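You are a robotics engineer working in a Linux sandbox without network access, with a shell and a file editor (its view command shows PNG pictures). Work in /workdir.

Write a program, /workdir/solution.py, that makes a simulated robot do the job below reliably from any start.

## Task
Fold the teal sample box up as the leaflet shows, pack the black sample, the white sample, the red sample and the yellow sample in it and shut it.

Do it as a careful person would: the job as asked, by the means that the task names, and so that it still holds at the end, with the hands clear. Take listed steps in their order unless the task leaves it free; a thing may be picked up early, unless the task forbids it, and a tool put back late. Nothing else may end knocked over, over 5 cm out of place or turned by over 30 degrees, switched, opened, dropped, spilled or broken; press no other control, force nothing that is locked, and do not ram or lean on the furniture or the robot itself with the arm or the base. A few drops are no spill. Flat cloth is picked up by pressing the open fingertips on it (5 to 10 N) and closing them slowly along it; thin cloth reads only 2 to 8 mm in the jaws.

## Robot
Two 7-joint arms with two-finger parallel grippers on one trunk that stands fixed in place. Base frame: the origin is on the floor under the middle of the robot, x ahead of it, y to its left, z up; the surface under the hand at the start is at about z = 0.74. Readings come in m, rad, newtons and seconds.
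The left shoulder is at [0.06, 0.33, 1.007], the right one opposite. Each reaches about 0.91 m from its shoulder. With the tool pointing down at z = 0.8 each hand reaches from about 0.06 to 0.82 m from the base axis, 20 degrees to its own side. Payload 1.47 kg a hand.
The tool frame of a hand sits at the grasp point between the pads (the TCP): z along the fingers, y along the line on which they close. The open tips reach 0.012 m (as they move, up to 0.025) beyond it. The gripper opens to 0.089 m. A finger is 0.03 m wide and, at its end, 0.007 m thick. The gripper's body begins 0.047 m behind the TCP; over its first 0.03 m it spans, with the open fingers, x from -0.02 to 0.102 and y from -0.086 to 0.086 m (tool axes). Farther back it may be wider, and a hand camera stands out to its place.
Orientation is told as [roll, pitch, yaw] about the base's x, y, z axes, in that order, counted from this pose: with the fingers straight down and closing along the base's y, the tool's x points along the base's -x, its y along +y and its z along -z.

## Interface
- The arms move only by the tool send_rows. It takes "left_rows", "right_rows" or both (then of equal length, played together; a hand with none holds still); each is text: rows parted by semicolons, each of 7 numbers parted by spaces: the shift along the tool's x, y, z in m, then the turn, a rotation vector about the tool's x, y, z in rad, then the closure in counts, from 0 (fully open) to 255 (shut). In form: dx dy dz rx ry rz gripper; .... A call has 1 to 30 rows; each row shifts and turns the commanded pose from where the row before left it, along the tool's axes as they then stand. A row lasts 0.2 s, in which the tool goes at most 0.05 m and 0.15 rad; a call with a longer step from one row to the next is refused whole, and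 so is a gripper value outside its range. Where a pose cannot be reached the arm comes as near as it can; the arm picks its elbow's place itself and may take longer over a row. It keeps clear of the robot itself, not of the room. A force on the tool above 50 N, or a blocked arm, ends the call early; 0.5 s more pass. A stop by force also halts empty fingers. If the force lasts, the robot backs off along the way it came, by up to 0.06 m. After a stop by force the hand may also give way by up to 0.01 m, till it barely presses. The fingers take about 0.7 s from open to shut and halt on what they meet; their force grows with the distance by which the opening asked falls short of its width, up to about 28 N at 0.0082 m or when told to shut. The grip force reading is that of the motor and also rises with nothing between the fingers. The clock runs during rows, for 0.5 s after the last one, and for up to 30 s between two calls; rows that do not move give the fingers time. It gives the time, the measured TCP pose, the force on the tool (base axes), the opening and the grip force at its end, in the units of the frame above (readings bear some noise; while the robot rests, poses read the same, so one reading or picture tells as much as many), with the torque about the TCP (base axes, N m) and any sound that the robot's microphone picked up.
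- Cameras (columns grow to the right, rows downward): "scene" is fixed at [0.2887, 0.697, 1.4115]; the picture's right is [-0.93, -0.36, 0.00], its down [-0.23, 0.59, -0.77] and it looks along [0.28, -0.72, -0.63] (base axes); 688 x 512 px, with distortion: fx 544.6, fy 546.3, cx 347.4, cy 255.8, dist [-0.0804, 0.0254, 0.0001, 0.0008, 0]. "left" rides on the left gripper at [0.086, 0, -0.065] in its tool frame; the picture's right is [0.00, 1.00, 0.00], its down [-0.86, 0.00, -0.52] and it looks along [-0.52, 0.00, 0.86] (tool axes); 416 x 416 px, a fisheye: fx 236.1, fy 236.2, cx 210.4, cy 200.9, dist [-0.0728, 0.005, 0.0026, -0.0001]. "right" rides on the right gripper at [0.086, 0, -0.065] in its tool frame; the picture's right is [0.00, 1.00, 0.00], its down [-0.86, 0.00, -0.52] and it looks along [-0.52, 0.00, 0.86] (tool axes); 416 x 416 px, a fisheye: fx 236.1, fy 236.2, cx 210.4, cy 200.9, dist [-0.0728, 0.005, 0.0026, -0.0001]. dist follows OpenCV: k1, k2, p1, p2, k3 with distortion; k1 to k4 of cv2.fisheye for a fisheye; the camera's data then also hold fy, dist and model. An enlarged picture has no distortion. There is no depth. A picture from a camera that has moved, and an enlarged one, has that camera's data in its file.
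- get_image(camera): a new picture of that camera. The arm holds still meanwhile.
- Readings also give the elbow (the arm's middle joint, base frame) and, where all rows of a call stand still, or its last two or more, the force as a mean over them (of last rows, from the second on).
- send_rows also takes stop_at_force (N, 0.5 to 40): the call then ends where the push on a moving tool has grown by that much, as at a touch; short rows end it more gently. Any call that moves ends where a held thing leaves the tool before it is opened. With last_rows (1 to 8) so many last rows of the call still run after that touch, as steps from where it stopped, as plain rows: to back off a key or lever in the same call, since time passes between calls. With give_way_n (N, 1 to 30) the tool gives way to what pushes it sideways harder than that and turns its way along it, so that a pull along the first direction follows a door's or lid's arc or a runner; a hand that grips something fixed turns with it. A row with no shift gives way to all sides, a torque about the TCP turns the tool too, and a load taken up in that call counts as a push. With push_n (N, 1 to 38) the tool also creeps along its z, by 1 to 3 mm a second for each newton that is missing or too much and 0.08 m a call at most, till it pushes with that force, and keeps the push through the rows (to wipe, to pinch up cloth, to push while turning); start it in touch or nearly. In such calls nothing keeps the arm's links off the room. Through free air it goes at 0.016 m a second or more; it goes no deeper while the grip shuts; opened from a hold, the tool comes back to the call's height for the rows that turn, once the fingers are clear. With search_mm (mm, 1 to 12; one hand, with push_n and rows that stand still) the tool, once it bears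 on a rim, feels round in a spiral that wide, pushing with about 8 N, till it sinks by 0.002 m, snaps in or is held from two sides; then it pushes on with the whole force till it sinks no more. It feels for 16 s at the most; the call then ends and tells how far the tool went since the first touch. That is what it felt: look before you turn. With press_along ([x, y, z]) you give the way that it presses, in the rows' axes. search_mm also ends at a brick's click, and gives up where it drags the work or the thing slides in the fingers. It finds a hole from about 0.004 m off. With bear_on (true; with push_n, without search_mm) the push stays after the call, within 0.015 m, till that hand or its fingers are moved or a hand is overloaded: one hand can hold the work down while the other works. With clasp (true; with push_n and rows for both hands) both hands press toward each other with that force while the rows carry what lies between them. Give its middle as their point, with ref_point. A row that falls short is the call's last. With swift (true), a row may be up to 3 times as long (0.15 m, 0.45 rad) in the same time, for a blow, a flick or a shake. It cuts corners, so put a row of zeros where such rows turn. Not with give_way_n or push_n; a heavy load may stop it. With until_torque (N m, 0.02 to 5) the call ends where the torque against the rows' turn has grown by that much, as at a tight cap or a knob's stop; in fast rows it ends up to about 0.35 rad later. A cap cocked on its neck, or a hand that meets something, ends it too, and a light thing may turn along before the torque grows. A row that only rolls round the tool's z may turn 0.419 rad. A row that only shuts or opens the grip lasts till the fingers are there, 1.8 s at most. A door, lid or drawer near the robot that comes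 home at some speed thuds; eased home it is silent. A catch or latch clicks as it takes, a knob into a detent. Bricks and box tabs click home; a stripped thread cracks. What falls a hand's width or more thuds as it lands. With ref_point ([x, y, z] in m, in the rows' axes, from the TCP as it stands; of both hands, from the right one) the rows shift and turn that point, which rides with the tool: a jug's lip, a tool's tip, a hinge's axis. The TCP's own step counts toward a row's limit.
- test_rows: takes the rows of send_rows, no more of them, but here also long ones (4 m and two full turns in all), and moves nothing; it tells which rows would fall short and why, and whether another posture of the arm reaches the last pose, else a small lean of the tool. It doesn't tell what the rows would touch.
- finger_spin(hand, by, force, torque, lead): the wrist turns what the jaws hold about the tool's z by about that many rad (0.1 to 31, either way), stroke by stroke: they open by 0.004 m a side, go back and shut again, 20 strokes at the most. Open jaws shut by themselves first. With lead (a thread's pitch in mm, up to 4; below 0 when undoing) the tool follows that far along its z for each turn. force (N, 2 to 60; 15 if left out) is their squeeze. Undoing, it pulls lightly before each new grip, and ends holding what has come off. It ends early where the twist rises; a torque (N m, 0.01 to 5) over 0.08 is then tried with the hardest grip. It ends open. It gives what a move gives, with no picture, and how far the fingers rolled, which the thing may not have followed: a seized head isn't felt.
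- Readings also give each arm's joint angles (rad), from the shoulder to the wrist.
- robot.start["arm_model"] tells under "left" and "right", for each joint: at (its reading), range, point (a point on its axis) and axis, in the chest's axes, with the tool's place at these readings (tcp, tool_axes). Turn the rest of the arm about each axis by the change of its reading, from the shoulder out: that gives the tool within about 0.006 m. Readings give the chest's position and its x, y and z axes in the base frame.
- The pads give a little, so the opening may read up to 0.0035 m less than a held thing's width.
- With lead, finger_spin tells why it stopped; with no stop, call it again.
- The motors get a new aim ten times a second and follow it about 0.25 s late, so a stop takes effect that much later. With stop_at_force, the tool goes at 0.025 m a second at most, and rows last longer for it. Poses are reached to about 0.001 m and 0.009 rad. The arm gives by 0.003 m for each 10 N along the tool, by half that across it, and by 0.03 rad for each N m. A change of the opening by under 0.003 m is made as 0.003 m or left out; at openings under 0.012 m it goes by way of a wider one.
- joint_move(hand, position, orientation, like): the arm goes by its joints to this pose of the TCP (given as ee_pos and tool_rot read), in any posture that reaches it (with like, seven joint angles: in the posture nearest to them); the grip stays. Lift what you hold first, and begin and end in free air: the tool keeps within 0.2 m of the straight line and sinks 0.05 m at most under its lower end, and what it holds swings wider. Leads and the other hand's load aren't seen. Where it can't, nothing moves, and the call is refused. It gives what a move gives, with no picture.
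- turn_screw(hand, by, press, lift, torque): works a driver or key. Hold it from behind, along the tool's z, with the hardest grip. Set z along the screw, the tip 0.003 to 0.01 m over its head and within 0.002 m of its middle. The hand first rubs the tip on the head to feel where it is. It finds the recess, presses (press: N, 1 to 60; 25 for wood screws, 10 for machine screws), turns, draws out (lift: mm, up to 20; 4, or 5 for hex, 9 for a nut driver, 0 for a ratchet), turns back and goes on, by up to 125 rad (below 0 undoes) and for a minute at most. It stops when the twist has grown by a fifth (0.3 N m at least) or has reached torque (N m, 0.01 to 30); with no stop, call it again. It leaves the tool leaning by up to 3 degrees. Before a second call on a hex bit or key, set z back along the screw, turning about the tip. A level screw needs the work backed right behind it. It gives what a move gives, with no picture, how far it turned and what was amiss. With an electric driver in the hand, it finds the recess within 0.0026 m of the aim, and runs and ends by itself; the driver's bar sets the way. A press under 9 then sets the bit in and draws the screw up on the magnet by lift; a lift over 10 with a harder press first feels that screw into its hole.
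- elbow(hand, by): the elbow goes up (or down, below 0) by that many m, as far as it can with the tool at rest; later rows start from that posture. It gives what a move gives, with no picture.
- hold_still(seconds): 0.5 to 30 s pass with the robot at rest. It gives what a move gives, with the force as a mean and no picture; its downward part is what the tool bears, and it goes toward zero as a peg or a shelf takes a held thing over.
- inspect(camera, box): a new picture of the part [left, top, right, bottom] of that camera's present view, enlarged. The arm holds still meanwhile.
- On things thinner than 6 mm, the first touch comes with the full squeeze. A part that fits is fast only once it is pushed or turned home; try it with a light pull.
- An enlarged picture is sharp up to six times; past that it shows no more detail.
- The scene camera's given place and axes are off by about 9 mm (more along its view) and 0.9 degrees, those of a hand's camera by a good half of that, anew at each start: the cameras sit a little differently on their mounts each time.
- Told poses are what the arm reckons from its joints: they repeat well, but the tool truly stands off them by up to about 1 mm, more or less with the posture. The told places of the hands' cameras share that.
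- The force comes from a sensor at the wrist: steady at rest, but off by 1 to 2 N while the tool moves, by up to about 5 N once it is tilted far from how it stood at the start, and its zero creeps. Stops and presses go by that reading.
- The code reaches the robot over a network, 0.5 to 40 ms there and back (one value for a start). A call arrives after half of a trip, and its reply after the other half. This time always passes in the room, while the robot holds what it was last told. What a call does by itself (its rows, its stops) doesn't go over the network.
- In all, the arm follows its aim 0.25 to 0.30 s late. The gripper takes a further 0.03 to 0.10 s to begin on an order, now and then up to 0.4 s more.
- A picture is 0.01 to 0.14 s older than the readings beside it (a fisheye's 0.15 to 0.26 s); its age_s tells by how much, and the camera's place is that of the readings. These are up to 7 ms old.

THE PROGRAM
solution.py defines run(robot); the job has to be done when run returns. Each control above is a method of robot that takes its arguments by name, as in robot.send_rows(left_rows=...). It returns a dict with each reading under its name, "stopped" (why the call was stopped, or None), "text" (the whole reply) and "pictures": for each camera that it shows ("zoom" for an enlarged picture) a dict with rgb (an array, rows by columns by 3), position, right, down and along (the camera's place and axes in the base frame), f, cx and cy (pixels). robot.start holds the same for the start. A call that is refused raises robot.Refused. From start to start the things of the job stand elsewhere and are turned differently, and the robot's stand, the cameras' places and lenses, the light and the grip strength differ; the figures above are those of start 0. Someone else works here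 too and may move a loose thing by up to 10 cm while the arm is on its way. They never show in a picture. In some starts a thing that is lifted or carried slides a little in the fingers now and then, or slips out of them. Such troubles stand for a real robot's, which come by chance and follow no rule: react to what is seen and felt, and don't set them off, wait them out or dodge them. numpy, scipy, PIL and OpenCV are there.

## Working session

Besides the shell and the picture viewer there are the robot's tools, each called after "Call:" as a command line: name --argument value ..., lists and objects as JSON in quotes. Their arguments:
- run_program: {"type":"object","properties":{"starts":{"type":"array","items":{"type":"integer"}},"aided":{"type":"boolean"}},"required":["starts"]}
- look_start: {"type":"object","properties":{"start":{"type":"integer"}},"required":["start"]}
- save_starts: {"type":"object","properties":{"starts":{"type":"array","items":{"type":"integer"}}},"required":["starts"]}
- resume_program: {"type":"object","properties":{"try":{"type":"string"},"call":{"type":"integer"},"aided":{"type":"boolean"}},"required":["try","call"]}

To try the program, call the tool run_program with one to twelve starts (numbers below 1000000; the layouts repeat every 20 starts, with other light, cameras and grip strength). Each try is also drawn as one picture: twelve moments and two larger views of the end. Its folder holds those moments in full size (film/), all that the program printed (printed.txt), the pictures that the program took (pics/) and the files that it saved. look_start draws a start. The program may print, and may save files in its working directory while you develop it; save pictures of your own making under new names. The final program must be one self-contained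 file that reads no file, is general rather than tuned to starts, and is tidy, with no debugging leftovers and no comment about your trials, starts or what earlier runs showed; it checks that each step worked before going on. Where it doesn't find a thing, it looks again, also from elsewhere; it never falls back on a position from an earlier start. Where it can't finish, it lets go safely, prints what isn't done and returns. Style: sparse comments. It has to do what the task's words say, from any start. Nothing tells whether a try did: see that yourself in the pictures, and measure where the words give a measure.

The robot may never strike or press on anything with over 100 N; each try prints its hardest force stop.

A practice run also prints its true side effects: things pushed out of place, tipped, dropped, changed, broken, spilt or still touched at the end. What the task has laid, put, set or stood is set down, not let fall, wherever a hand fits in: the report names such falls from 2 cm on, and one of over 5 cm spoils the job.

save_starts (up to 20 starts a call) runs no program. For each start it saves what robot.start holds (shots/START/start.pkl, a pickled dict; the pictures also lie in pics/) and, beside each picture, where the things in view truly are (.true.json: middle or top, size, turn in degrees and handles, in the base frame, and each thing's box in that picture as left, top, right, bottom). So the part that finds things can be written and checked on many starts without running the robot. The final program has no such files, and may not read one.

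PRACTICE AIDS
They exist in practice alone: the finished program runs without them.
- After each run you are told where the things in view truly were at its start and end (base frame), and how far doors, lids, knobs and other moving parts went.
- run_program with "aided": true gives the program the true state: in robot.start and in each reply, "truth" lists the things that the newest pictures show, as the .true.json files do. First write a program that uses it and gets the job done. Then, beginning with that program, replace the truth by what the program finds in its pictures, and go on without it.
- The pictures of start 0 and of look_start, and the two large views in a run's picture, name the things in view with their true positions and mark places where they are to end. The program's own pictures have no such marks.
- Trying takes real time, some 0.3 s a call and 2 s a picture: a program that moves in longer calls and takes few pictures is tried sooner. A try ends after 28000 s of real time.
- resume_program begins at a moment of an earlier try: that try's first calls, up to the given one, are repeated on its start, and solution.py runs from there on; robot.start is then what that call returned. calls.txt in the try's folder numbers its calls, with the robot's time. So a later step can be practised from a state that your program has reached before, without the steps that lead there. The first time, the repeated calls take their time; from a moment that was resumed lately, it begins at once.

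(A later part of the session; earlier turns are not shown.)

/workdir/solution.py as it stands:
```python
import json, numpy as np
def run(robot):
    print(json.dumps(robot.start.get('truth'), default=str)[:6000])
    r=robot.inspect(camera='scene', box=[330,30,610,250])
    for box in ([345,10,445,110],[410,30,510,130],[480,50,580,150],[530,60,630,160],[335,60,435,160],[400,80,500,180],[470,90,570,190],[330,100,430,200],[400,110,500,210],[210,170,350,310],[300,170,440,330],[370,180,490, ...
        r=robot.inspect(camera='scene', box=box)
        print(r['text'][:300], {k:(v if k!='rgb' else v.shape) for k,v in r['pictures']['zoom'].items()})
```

View /workdir/v/leaf.png

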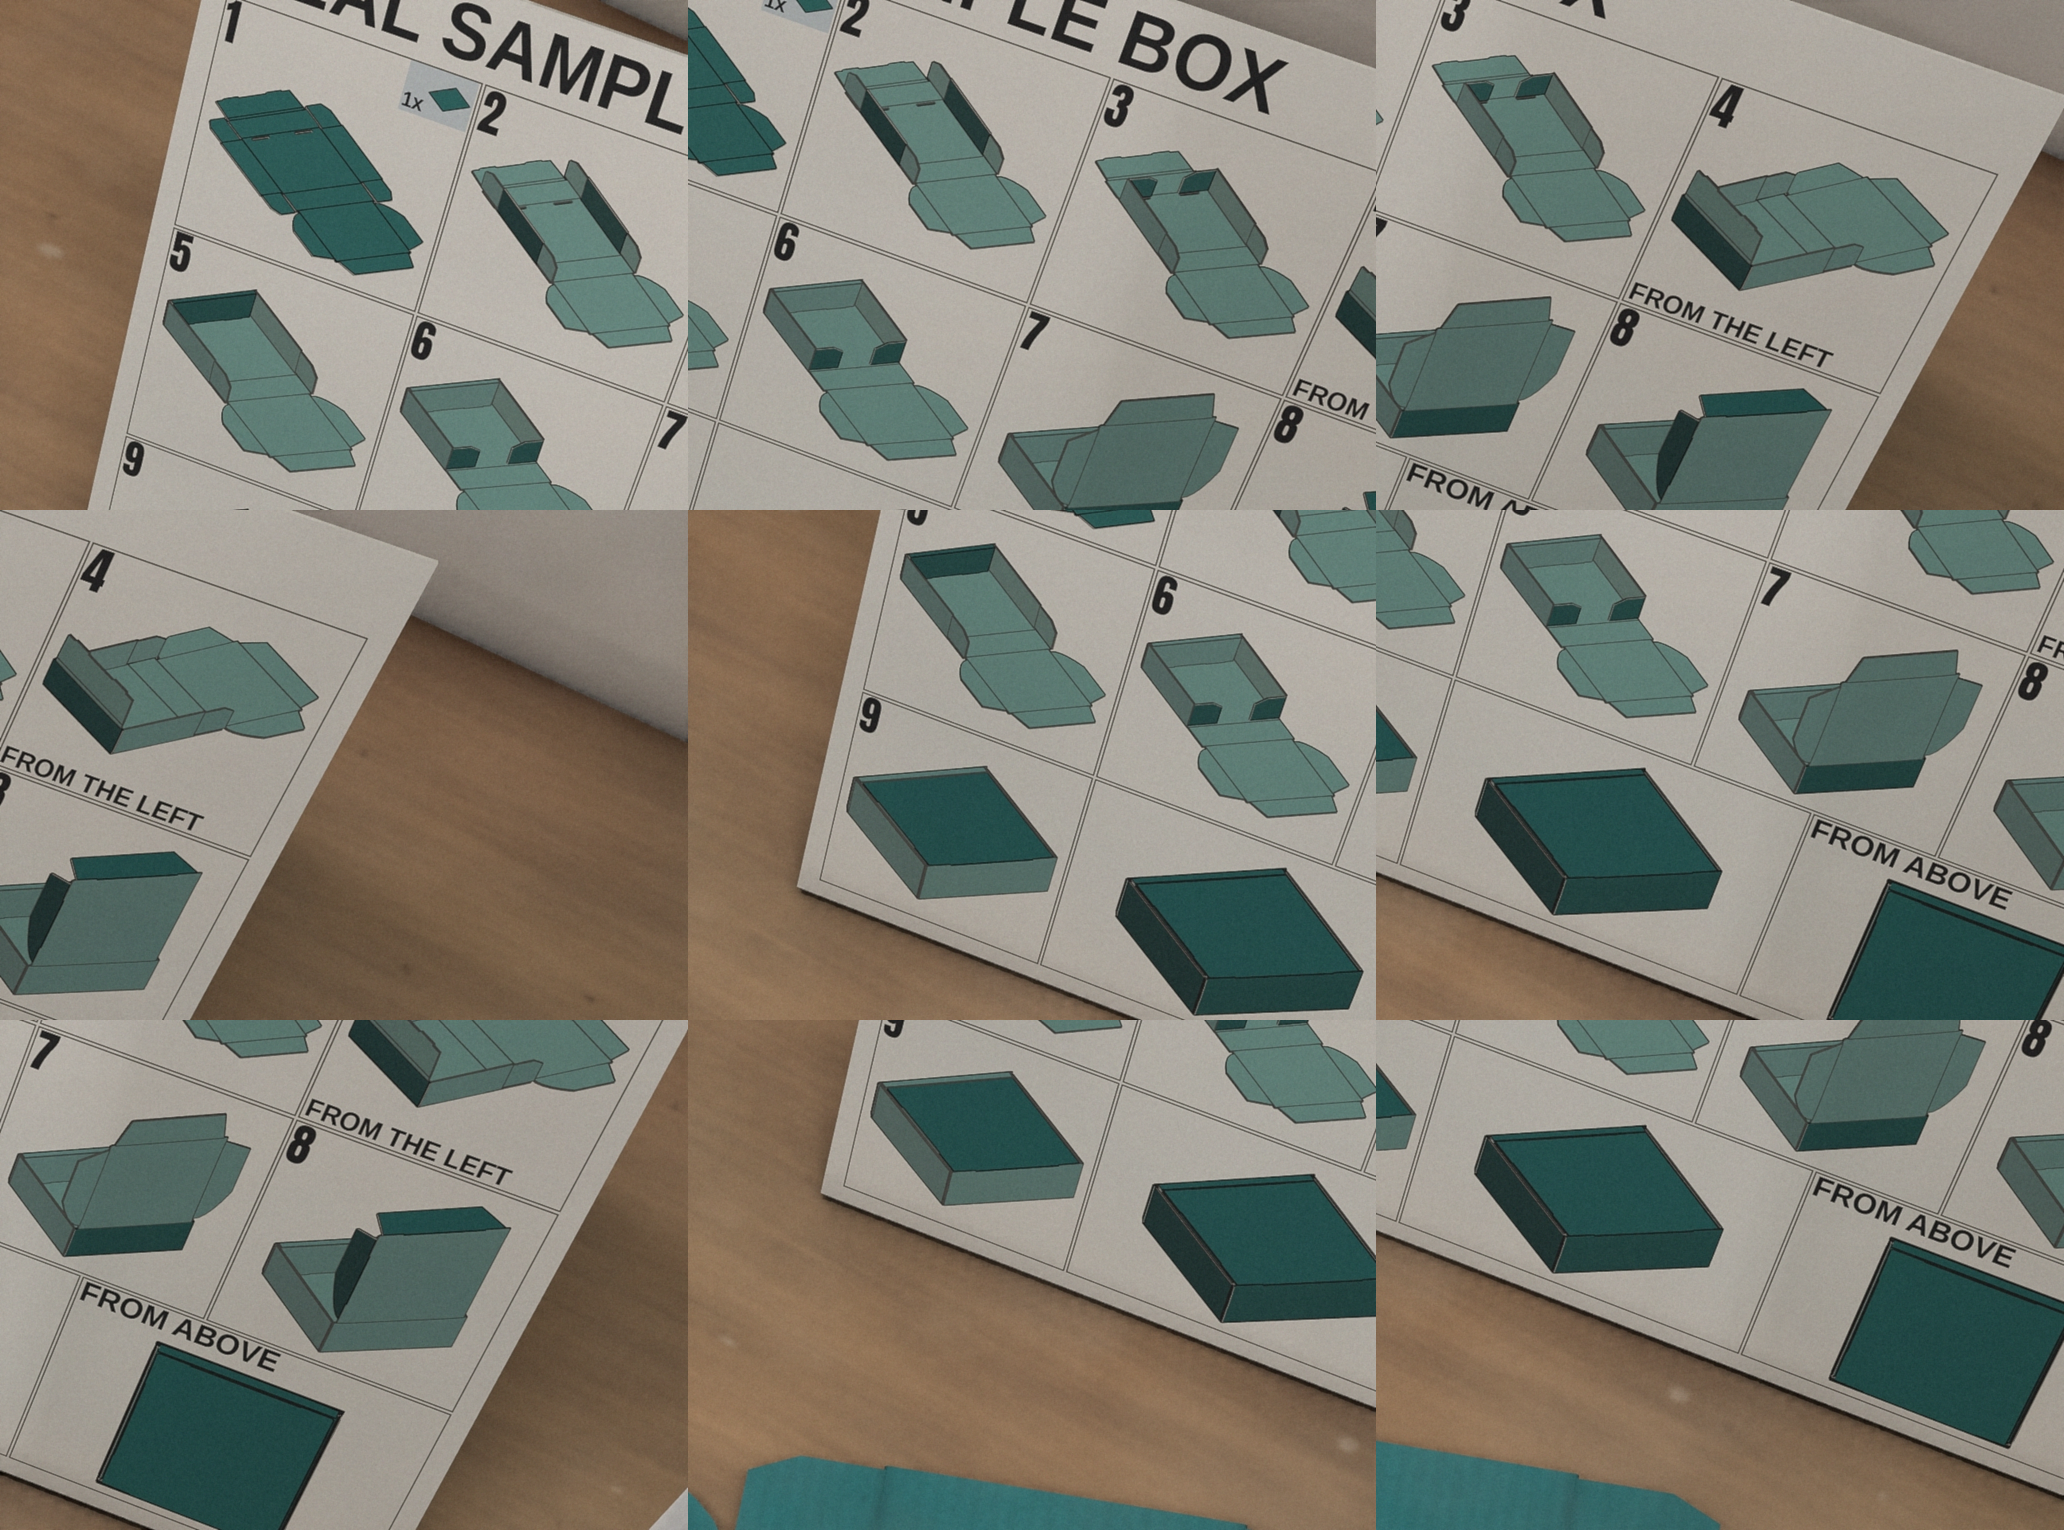

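View /workdir/v/blank.png

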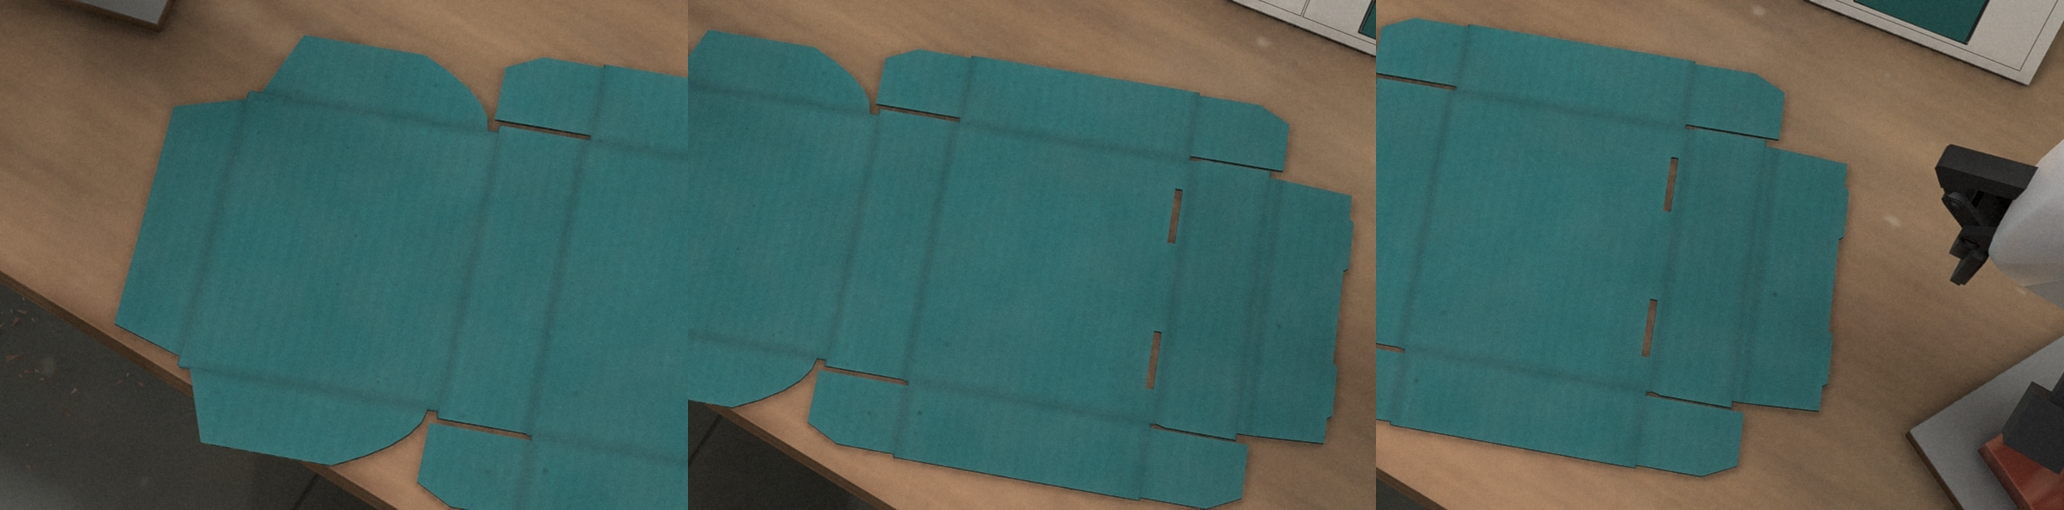

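```bash
cd /workdir; cat > geo.py <<'EOF'
import json,pickle,numpy as np,collections
acc=collections.defaultdict(list)
for s in range(20):
    T={}
    for c in ['scene','left','right']:
        for t in json.load(open(f'shots/{s}/pics/000_{c}.true.json'))['things']: T[t['name']]=t
    b=T['teal sample box']; c=np.array(b['centre'][:2])
    # refine yaw
    far=[t for n,t in T.items() if n in('teal sample box lid flap','teal sample box lid')]
    d=np.array(far[0]['centre'][:2])-c
    yaw=np.arctan2(d[1],d[0])-np.pi/2
    R=np.array([[np.cos(yaw),-np.sin(yaw)],[np.sin(yaw),np.cos(yaw)]])
    for n,t in T.items():
        if 'pivot' in t:
            m=1
            f=lambda p:(R.T@(np.array(p[:2])-c))*1000
            row=np.r_[f(t['pivot']),f(t['centre']),f(t['handles'][0]) if 'handles' in t else [0,0]]
            acc[n].append(row)
for n,v in sorted(acc.items()): print(n[16:].ljust(18),len(v),np.round(np.mean(v,0),1),np.round(np.std(v,0).max(),1))
EOF
python3 geo.py
cat > cam.py <<'EOF'
import numpy as np, cv2, json
def project(p,P):
    d=np.asarray(P,float)-np.asarray(p['position'])
    x,y,z=d@np.asarray(p['right']),d@np.asarray(p['down']),d@np.asarray(p['along'])
    ok=z>1e-3; z=np.where(ok,z,1e-3)
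    a,b=x/z,y/z; k=p.get('dist')
    if k is not None and p.get('model')=='fisheye':
        r=np.hypot(a,b)+1e-12; t=np.arctan(r)
        s=t*(1+k[0]*t**2+k[1]*t**4+k[2]*t**6+k[3]*t**8)/r; a,b=a*s,b*s
    elif k is not None:
        r2=a*a+b*b; ok=ok&(r2<1.5); s=1+k[0]*r2+k[1]*r2**2+k[4]*r2**3
        a,b=a*s+2*k[2]*a*b+k[3]*(r2+2*a*a),b*s+k[2]*(r2+2*b*b)+2*k[3]*a*b
    u=p['f']*a+p['cx']; v=p.get('fy',p['f'])*b+p['cy']
    return np.where(ok,u,-1e4),np.where(ok,v,-1e4)
def load(path):
    p=json.load(open(path[:-4]+'.json')); p['rgb']=cv2.imread(path)[:,:,::-1].copy(); return p
def ortho(p,x0,x1,y0,y1,res,z=0.743):
    # rows: x from far to near; columns: y from left to right
    X,Y=np.meshgrid(np.arange(x1,x0,-res),np.arange(y1,y0,-res),indexing='ij')
    u,v=project(p,np.stack([X,Y,np.full_like(X,z)],-1))
    return cv2.remap(p['rgb'],u.astype('f4'),v.astype('f4'),cv2.INTER_LINEAR)
EOF
python3 -c "
from cam import *
W=[]
for s in range(20):
    o=ortho(load(f'shots/{s}/pics/000_scene.png'),0.2,1.1,-0.65,0.65,0.003,0.74).copy()
    for x in (0.3,0.5,0.7,0.9): cv2.line(o,(0,int((1.1-x)/0.003)),(500,int((1.1-x)/0.003)),(255,255,0),1)
    cv2.line(o,(216,0),(216,300),(255,255,0),1)
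    cv2.putText(o,str(s),(5,25),0,0.9,(255,0,0),2); W.append(o)
cv2.imwrite('v/ortho.png',np.vstack([np.hstack(W[i*4:i*4+4]) for i in range(5)])[:,:,::-1])
"
```

```text
Traceback (most recent call last):
  File "/workdir/geo.py", line 10, in <module>
    d=np.array(far[0]['centre'][:2])-c
               ~~~^^^
IndexError: list index out of range
```

View /workdir/v/ortho.png

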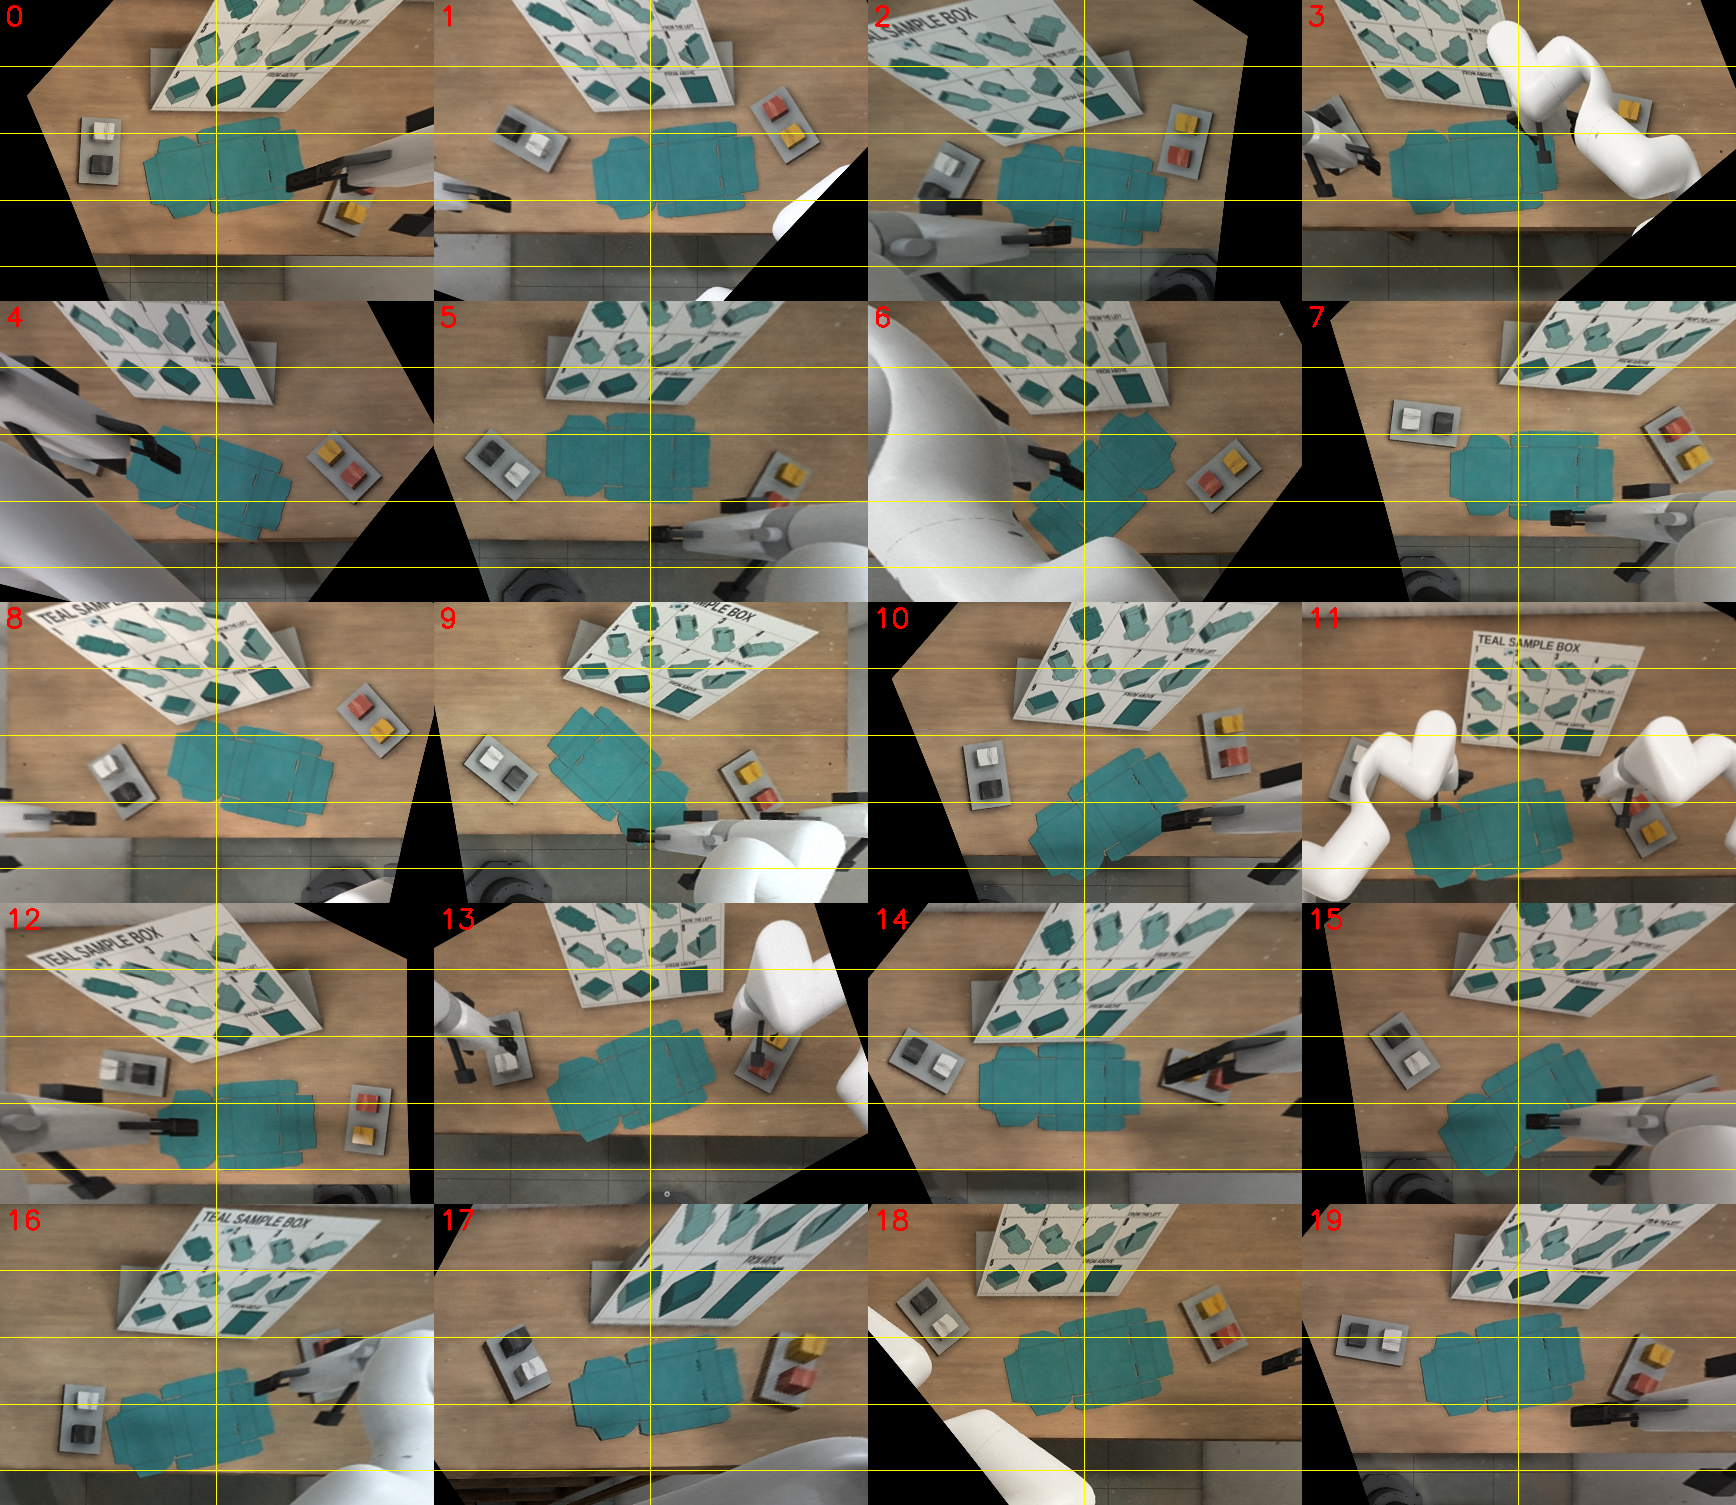

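```bash
cd /workdir; sed -i 's/    d=np.array(far\[0\]/    if not far: continue\n    d=np.array(far[0]/' geo.py; python3 geo.py
python3 -c "
from cam import *
c=np.array([0.578,-0.01]); a=np.radians(20.8); res=0.0003
X,Y=np.meshgrid(np.arange(0.15,-0.15,-res),np.arange(0.33,-0.2,-res),indexing='ij')
P=np.stack([c[0]+X*np.cos(a)-Y*np.sin(a),c[1]+X*np.sin(a)+Y*np.cos(a),np.full_like(X,0.743)],-1)
out=np.zeros(X.shape+(3,),np.uint8)
for i in (11,13,12):
    p=load(f'runs/002_start13/pics/{i:03d}_zoom.png'); u,v=project(p,P)
    o=cv2.remap(p['rgb'],u.astype('f4'),v.astype('f4'),cv2.INTER_CUBIC); m=(u>2)&(u<685)&(v>2)&(v<507)
    out[m]=o[m]
cv2.imwrite('v/blank_o.png',np.clip(out[:,:,::-1]*1.5,0,255))
"
```

```text
back wall          15 [  0.   76.6  -0.  100.8   0.    0. ] 0.4
front wall         12 [ 1.000e-01 -7.640e+01  2.000e-01 -1.007e+02  0.000e+00  0.000e+00] 0.5
inner wall         10 [   0.2 -131.2    0.3 -155.1    0.3 -170.6] 0.6
left back ear      15 [-111.2   73.2 -110.5  100.3 -100.8  120.7] 0.5
left front ear     13 [-111.1  -73.  -110.3 -102.3 -100.7 -125.2] 0.5
left lid wing      16 [ -82.   196.1 -100.3  199.3 -114.   210.4] 0.5
left side          12 [-8.630e+01  2.000e-01 -1.105e+02  1.000e-01  0.000e+00  0.000e+00] 0.5
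lid                17 [ -0.2 124.7   0.  196.4   0.    0. ] 0.5
lid flap           15 [-2.000e-01  2.677e+02 -2.000e-01  2.872e+02 -2.000e-01  2.996e+02] 0.6
right back ear     8 [111.2  73.3 110.4 100.2 106.3 120.6] 0.7
right front ear    1 [ 110.8  -72.6  110.6 -102.3  105.8 -125.4] 0.0
right lid wing     10 [ 81.9 196.5 100.1 199.5 113.7 210.2] 0.4
right side         3 [ 8.600e+01 -1.000e-01  1.104e+02 -4.000e-01  0.000e+00  0.000e+00] 0.6
wall top           11 [ 1.000e-01 -1.245e+02 -1.000e-01 -1.280e+02  0.000e+00  0.000e+00] 0.5[ WARN:0@0.550] global loadsave.cpp:1063 imwrite_ Unsupported depth image for selected encoder is fallbacked to CV_8U.
```

View /workdir/v/blank_o.png

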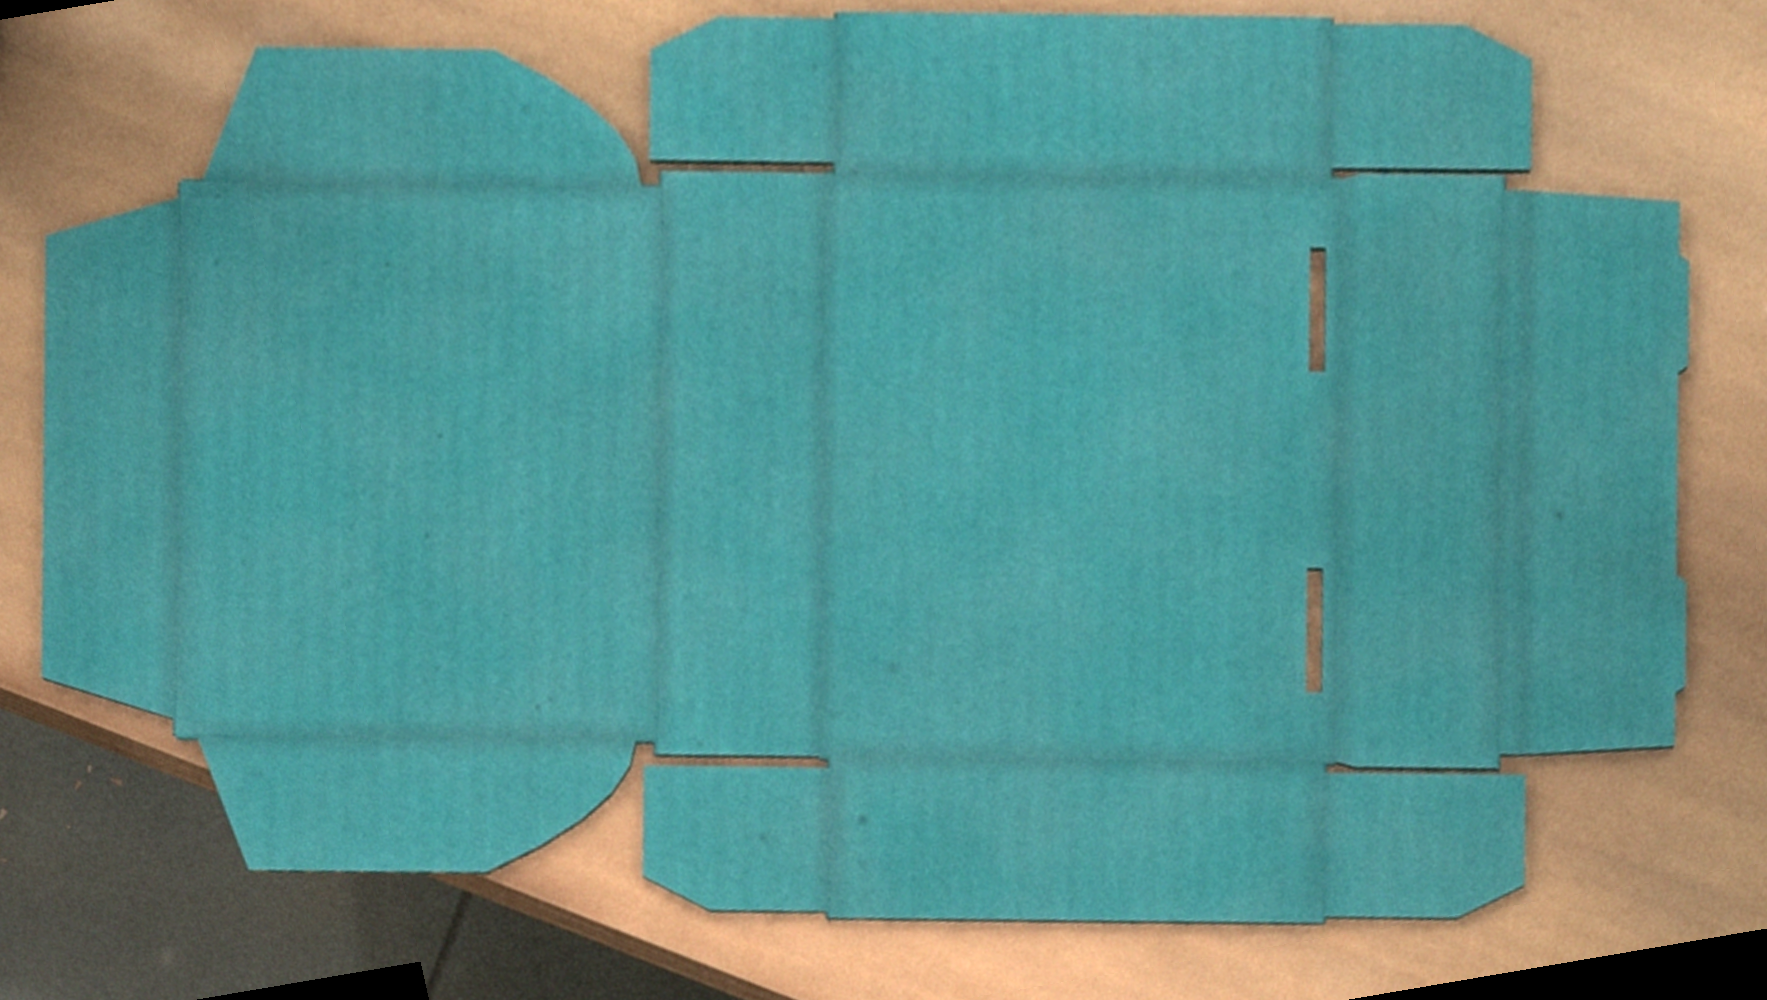

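```bash
cd /workdir; cat > lib0.py <<'EOF'
import numpy as np, cv2, json
from scipy.spatial.transform import Rotation as Rot

R0 = np.diag([-1.0, 1.0, -1.0])
def rz(d): return Rot.from_euler('z', d, degrees=True).as_matrix()
def rx(d): return Rot.from_euler('x', d, degrees=True).as_matrix()
def ry(d): return Rot.from_euler('y', d, degrees=True).as_matrix()
def V(*a): return np.array(a, float)
def reach(w):
    y = w / 2 + 0.026003 - 0.035
    return 0.012 + np.sqrt(0.055 ** 2 - y * y) - 0.042039

class Rig:
    def __init__(s, robot):
        s.robot = robot; s.last = dict(robot.start); s.cmd = {}; s.grip = {}
        for h in ('left', 'right'):
            s.cmd[h] = s.pose(h)
            s.grip[h] = 0 if s.last[h + '_grip_width'] > 0.085 else 255
        s.n = 0
    def pose(s, h):
        return (np.array(s.last[h + '_ee_pos'], float),
                Rot.from_euler('xyz', s.last[h + '_tool_rot']).as_matrix() @ R0)
    def force(s, h): return np.array(s.last[h + '_ft_force'], float)
    def call(s, name, **k):
        r = getattr(s.robot, name)(**k); s.n += 1
        s.last.update(r); return r
    def rows(s, h, path):
        p, R = s.cmd[h]; out = []
        for q, Q, g in path:
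            d = R.T @ (q - p); w = Rot.from_matrix(R.T @ Q).as_rotvec()
            out.append(' '.join('%.5f' % v for v in (*d, *w)) + ' %d' % g)
            p, R = q, Q
        return '; '.join(out)
    def play(s, paths, **k):
        n = max(len(p) for p in paths.values()); r = None
        paths = {h: p + [p[-1]] * (n - len(p)) for h, p in paths.items()}
        for i in range(0, n, 30):
            r = s.call('send_rows', **{h + '_rows': s.rows(h, p[i:i + 30]) for h, p in paths.items()}, **k)
            for h, p in paths.items():
                q, Q, g = p[i:i + 30][-1]; s.cmd[h] = (q, Q); s.grip[h] = g
            if r['stopped']:
                print('STOPPED', r['stopped'])
                for h in paths: s.cmd[h] = s.pose(h)
                break
        return r
    def go(s, step=0.04, turn=0.13, k={}, **hands):
        """hands: lists of (tcp, R, grip) waypoints, equally many for both"""
        hands = {h: (w if isinstance(w, list) else [w]) for h, w in hands.items()}
        paths = {h: [] for h in hands}; at = {h: (*s.cmd[h], s.grip[h]) for h in hands}
        for i in range(max(len(w) for w in hands.values())):
            to = {h: w[min(i, len(w) - 1)] for h, w in hands.items()}
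            rv = {h: Rot.from_matrix(at[h][1].T @ to[h][1]).as_rotvec() for h in hands}
            n = int(np.ceil(max(max(np.linalg.norm(to[h][0] - at[h][0]) / step, np.linalg.norm(rv[h]) / turn, 1e-6) for h in hands)))
            for h in hands:
                for j in range(1, n + 1):
                    f = j / n
                    paths[h].append((at[h][0] + f * (to[h][0] - at[h][0]), at[h][1] @ Rot.from_rotvec(f * rv[h]).as_matrix(), to[h][2]))
            at = to
        return s.play(paths, **k)
    def show(s, tag='', hs=('left', 'right')):
        o = '[%d] %s' % (s.n, tag)
        for h in hs:
            p, R = s.pose(h)
            o += ' | %s p%s err%s F%s w%.1f' % (h[0], np.round(p * 1000, 1), np.round((p - s.cmd[h][0]) * 1000, 1), np.round(s.force(h), 1), s.last[h + '_grip_width'] * 1000)
        print(o)

def truth(r):
    return {t['name'].replace('teal sample box ', ''): t for t in r.get('truth') or []}
SHORT = {'left side': 'LS', 'right side': 'RS', 'left front ear': 'LFE', 'right front ear': 'RFE', 'left back ear': 'LBE', 'right back ear': 'RBE',
         'front wall': 'FW', 'wall top': 'WT', 'inner wall': 'IW', 'back wall': 'BW', 'lid': 'LID', 'left lid wing': 'LW', 'right lid wing': 'RW', 'lid flap': 'FL'}
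def angles(r):
    T = truth(r); b = T.get('teal sample box')
    return ' '.join('%s=%.0f' % (v, T[k]['now']) for k, v in SHORT.items() if k in T) + (' box %s %s tilt %s' % (b['centre'], b['yaw'], b['tilt']) if b else '')
def tip(p, R, g=255, w=0.0):
    return (np.asarray(p, float) - R[:, 2] * reach(w), R, g)
EOF
cat > e1.py <<'EOF'
def run(robot):
    g = Rig(robot)
    print(angles(robot.start))
    for c in (40, 80, 120, 160, 200, 220, 240, 255):
        r = g.go(left=(*g.cmd['left'], c)); print(c, r['left_grip_width'], r['left_grasp_force'], r['time'], list(r.get('pictures', {})))
    print(r['text']); print(list(r))
    # look at the right hand's fingers from the side
    g.go(right=(V(0.5, -0.12, 0.9), R0, 120), left=(V(0.5, 0.15, 0.9), R0, 255))
    r = g.call('get_image', camera='scene')
    r = g.go(right=tip(V(0.58, -0.12, 0.76), R0)); g.show()
    r = g.go(right=tip(V(0.58, -0.12, 0.735), R0), step=0.002, k=dict(stop_at_force=3)); g.show(); print(r['text'])
    r = g.go(right=(*g.cmd['right'], 255)); g.show()
    r = g.go(right=tip(V(0.58, -0.12, 0.76), R0)); g.show()
    r = g.go(right=tip(V(0.43, -0.10, 0.76), R0)); g.show()
    r = g.go(right=tip(V(0.43, -0.10, 0.735), R0), step=0.001, k=dict(stop_at_force=2)); g.show(); print(r['text'])
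    r = g.go(right=tip(V(0.43, -0.10, 0.76), R0)); g.show()
    print(angles(r))
EOF
cat lib0.py e1.py > solution.py
```

```text
(no output)
```

Call:
run_program --starts '[7]' --aided true

```text
start 7: the program ran to its end; ended at 22 s after 17 calls; force stops 0; side effects: none; picture: runs/003_start7/film.png
truly, at the start (base frame, m): teal sample box middle [0.582, -0.102, 0.741], turned -1.0 degrees; black sample middle [0.731, 0.239, 0.761], turned -7.0 degrees; teal sample box inside top [0.582, -0.1, 0.743], turned -1.0 degrees; white sample middle [0.742, 0.334, 0.761], turned -7.0 degrees; red sample middle [0.716, -0.438, 0.761], turned 122.0 degrees; yellow sample middle [0.634, -0.489, 0.761], turned 122.0 degrees; teal sample box left lid wing middle [0.484, 0.098, 0.741], turned to 0.0 degrees (shut 90.0, open 0.0); teal sample box left back ear middle [0.473, -0.001, 0.741], turned to 0.0 degrees (shut 90.0, open 0.0); teal sample box lid middle [0.584, 0.094, 0.741], turned to 0.0 degrees (shut 90.0, open 0.0); teal sample box left front ear middle [0.471, -0.203, 0.741], turned to -0.0 degrees (shut 90.0, open 0.0); teal sample box back wall middle [0.583, -0.001, 0.741], turned to -0.0 degrees (shut 90.0, open 0.0); teal sample box lid flap middle [0.585, 0.185, 0.741], turned to 0.0 degrees (shut 90.0, open 0.0); teal sample box left side middle [0.472, -0.101, 0.741], turned to 0.0 degrees (shut 90.0, open 0.0); teal sample box inner wall middle [0.581, -0.257, 0.741], turned to 0.0 degrees (shut 90.0, open 0.0); teal sample box wall top middle [0.581, -0.23, 0.741], turned to -0.0 degrees (shut 90.0, open 0.0); teal sample box front wall middle [0.581, -0.203, 0.741], turned to -0.0 degrees (shut 90.0, open 0.0)
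truly, at the end (base frame, m): teal sample box middle [0.582, -0.102, 0.742], turned -1.0 degrees; black sample middle [0.731, 0.239, 0.761], turned -7.0 degrees; teal sample box inside top [0.582, -0.1, 0.743], turned -1.0 degrees; white sample middle [0.742, 0.334, 0.761], turned -7.0 degrees; red sample middle [0.716, -0.438, 0.761], turned 122.0 degrees; yellow sample middle [0.634, -0.489, 0.761], turned 122.0 degrees; teal sample box left side middle [0.472, -0.101, 0.742], turned to 0.0 degrees (shut 90.0, open 0.0); teal sample box left back ear middle [0.473, 0.0, 0.742], turned to 0.0 degrees (shut 90.0, open 0.0); teal sample box left front ear middle [0.471, -0.203, 0.742], turned to 0.0 degrees (shut 90.0, open 0.0); teal sample box left lid wing middle [0.484, 0.099, 0.741], turned to 0.0 degrees (shut 90.0, open 0.0); teal sample box lid flap middle [0.585, 0.185, 0.741], turned to 0.0 degrees (shut 90.0, open 0.0); teal sample box back wall middle [0.583, -0.001, 0.741], turned to -0.0 degrees (shut 90.0, open 0.0); teal sample box lid middle [0.584, 0.094, 0.741], turned to 0.0 degrees (shut 90.0, open 0.0); teal sample box front wall middle [0.581, -0.203, 0.742], turned to 0.0 degrees (shut 90.0, open 0.0); teal sample box wall top middle [0.581, -0.23, 0.742], turned to -0.0 degrees (shut 90.0, open 0.0); teal sample box inner wall middle [0.581, -0.257, 0.742], turned to -0.0 degrees (shut 90.0, open 0.0)
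truly, parts that move: teal sample box left lid wing turns from 90 (shut) to 0 (open) degrees: 0 at the start, 0 to 0 on the way, 0 at the end; teal sample box left back ear turns from 90 (shut) to 0 (open) degrees: 0 at the start, 0 to 0 on the way, 0 at the end; teal sample box lid turns from 90 (shut) to 0 (open) degrees: 0 at the start, 0 to 0 on the way, 0 at the end; teal sample box left front ear turns from 90 (shut) to 0 (open) degrees: -0 at the start, -0 to -0 on the way, 0 at the end; teal sample box back wall turns from 90 (shut) to 0 (open) degrees: -0 at the start, -0 to -0 on the way, -0 at the end; teal sample box lid flap turns from 90 (shut) to 0 (open) degrees: 0 at the start, 0 to 0 on the way, 0 at the end; teal sample box left side turns from 90 (shut) to 0 (open) degrees: 0 at the start, 0 to 0 on the way, 0 at the end; teal sample box inner wall turns from 90 (shut) to 0 (open) degrees: 0 at the start, 0 to 0 on the way, -0 at the end
0.1202, 0.7674]
right_tool_rot: [-0.003, 0.002, 0.002]
right_ft_force: [0.0, 0.0, 0.4]
right_torque: [0.0, 0.0, 0.0]
right_grip_width: 0.0
right_grasp_force: 13.9
right_joint angles: [2.683, -0.929, -2.121, 1.791, -0.946, 1.005, -2.185]
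right_elbow: [0.305, -0.4008, 1.161]
right joints allow a turn about the tool's z of: [5.411, -0.873]
chest position: [-0.0, 0.0001, 1.0071]
chest axes: [[1.0, 0.0, 0.0], [0.0, 1.0, 0.0], [0.0, 0.0, 1.0]]
stopped in row 11 (right hand): the force on the tool changed by as much as was asked; the commanded pose now lies on the row's line, as far along as the tool got
[13]  | l p[499.8 149.6 899.9] err[-0.2 -0.4 -0.1] F[-0.2  0.1  0.4] w0.0 | r p[ 580.2 -120.2  767.4] err[0. 0. 0.] F[-0.2  0.3  0.2] w0.0
[14]  | l p[499.8 149.6 899.8] err[-0.2 -0.4 -0.2] F[-0.2  0.1  0.4] w0.0 | r p[ 580.3 -120.   784.9] err[0.3 0.  0.7] F[ 0.   0.3 -0.3] w0.0
[15]  | l p[499.8 149.6 899.8] err[-0.2 -0.4 -0.2] F[0.  0.4 0.4] w0.0 | r p[ 429.5 -100.1  783.6] err[-0.5 -0.1 -0.6] F[-0.3  0.5 -0.5] w0.0
STOPPED stopped in row 22 (right hand): the force on the tool changed by as much as was asked; the commanded pose now lies on the row's line, as far along as the tool got
[16]  | l p[499.8 149.6 899.8] err[-0.2 -0.4 -0.2] F[0.  0.4 0.4] w0.0 | r p[430.1 -99.7 764.3] err[0. 0. 0.] F[-0.2  0.2 -0.2] w0.0
time: 21.3
left_ee_pos: [0.4998, 0.1496, 0.8998]
left_tool_rot: [0.001, 0.002, 0.0]
left_ft_force: [0.0, 0.4, 0.4]
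left_torque: [-0.06, 0.0, 0.0]
left_grip_width: 0.0
left_grasp_force: 15.9
left_joint angles: [0.374, 0.098, 0.016, 2.128, -0.002, 0.918, -2.751]
left_elbow: [0.135, 0.2999, 1.294]
right_ee_pos: [0.4301, -0.0997, 0.7643]
right_tool_rot: [0.005, 0.002, 0.0]
right_ft_force: [-0.2, 0.2, -0.2]
right_torque: [-0.02, -0.02, -0.01]
right_grip_width: 0.0
right_grasp_force: 16.0
right_joint angles: [2.501, -0.712, -1.958, 2.3, -0.984, 0.806, -1.902]
right_elbow: [0.255, -0.4149, 1.216]
right joints allow a turn about the tool's z of: [5.236, -1.222]
chest position: [-0.0, 0.0001, 1.0071]
chest axes: [[1.0, 0.0, 0.0], [0.0, 1.0, 0.0], [0.0, 0.0, 1.0]]
stopped in row 22 (right hand): the force on the tool changed by as much as was asked; the commanded pose now lies on the row's line, as far along as the tool got
[17]  | l p[499.8 149.6 899.9] err[-0.2 -0.4 -0.1] F[-0.1  0.2  0.3] w0.0 | r p[ 429.4 -100.3  784.4] err[-0.6 -0.3  0.2] F[ 0.1 -0.2 -0.3] w0.0
LS=0 LFE=0 LBE=0 FW=0 WT=-0 IW=-0 BW=-0 LID=0 LW=0 FL=0 box [0.582, -0.102, 0.742] -1.0 tilt 0
```

```bash
cd /workdir; head -60 runs/003_start7/printed.txt | cut -c1-420 | grep -v '^left_\|^right_\|^chest'; ls runs/003_start7/pics runs/003_start7/film
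```

```text
LS=0 LFE=-0 LBE=0 FW=-0 WT=-0 IW=0 BW=-0 LID=0 LW=0 FL=0 box [0.582, -0.102, 0.741] -1.0 tilt 0
40 0.0748 0.1 1.0 []
80 0.0607 0.1 1.9 []
120 0.0468 0.0 2.9 []
160 0.0329 0.1 3.8 []
200 0.0187 0.0 4.8 []
220 0.012 0.0 5.7 []
240 0.0056 0.0 6.7 []
255 0.0 15.9 7.6 []
time: 7.6
left joints allow a turn about the tool's z of: [0.349, -5.585]
['stopped', 'text', 'time', 'left_ee_pos', 'left_tool_rot', 'left_ft_force', 'left_mean force', 'left_torque', 'left_grip_width', 'left_grasp_force', 'left_joint angles', 'left_elbow', 'right_ee_pos', 'right_tool_rot', 'right_ft_force', 'right_mean force', 'right_torque', 'right_grip_width', 'right_grasp_force', 'right_joint angles', 'right_elbow', "left joints allow a turn about the tool's z of", 'chest position', '
[11]  | l p[499.8 149.6 899.9] err[-0.2 -0.4 -0.1] F[-0.2  0.1  0.6] w0.0 | r p[ 579.9 -120.2  784.3] err[-0.1 -0.2  0.1] F[ 0.  -0.2  0. ] w0.0
STOPPED stopped in row 11 (right hand): the force on the tool changed by as much as was asked; the commanded pose now lies on the row's line, as far along as the tool got
[12]  | l p[499.8 149.6 899.8] err[-0.2 -0.4 -0.2] F[-0.1  0.   0.6] w0.0 | r p[ 580.2 -120.2  767.4] err[0. 0. 0.] F[0.  0.  0.4] w0.0
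time: 13.3
right joints allow a turn about the tool's z of: [5.411, -0.873]
stopped in row 11 (right hand): the force on the tool changed by as much as was asked; the commanded pose now lies on the row's line, as far along as the tool got
[13]  | l p[499.8 149.6 899.9] err[-0.2 -0.4 -0.1] F[-0.2  0.1  0.4] w0.0 | r p[ 580.2 -120.2  767.4] err[0. 0. 0.] F[-0.2  0.3  0.2] w0.0
[14]  | l p[499.8 149.6 899.8] err[-0.2 -0.4 -0.2] F[-0.2  0.1  0.4] w0.0 | r p[ 580.3 -120.   784.9] err[0.3 0.  0.7] F[ 0.   0.3 -0.3] w0.0
[15]  | l p[499.8 149.6 899.8] err[-0.2 -0.4 -0.2] F[0.  0.4 0.4] w0.0 | r p[ 429.5 -100.1  783.6] err[-0.5 -0.1 -0.6] F[-0.3  0.5 -0.5] w0.0
STOPPED stopped in row 22 (right hand): the force on the tool changed by as much as was asked; the commanded pose now lies on the row's line, as far along as the tool got
runs/003_start7/film:
00_0s.png
01_0s.png
02_6s.png
03_6s.png
04_9s.png
05_9s.png
06_15s.png
07_15s.png
08_21s.png
09_21s.png
10_22s.png
11_22s.png

runs/003_start7/pics:
000_left.json
000_left.png
000_right.json
000_right.png
000_scene.json
000_scene.png
011_scene.json
011_scene.png
```

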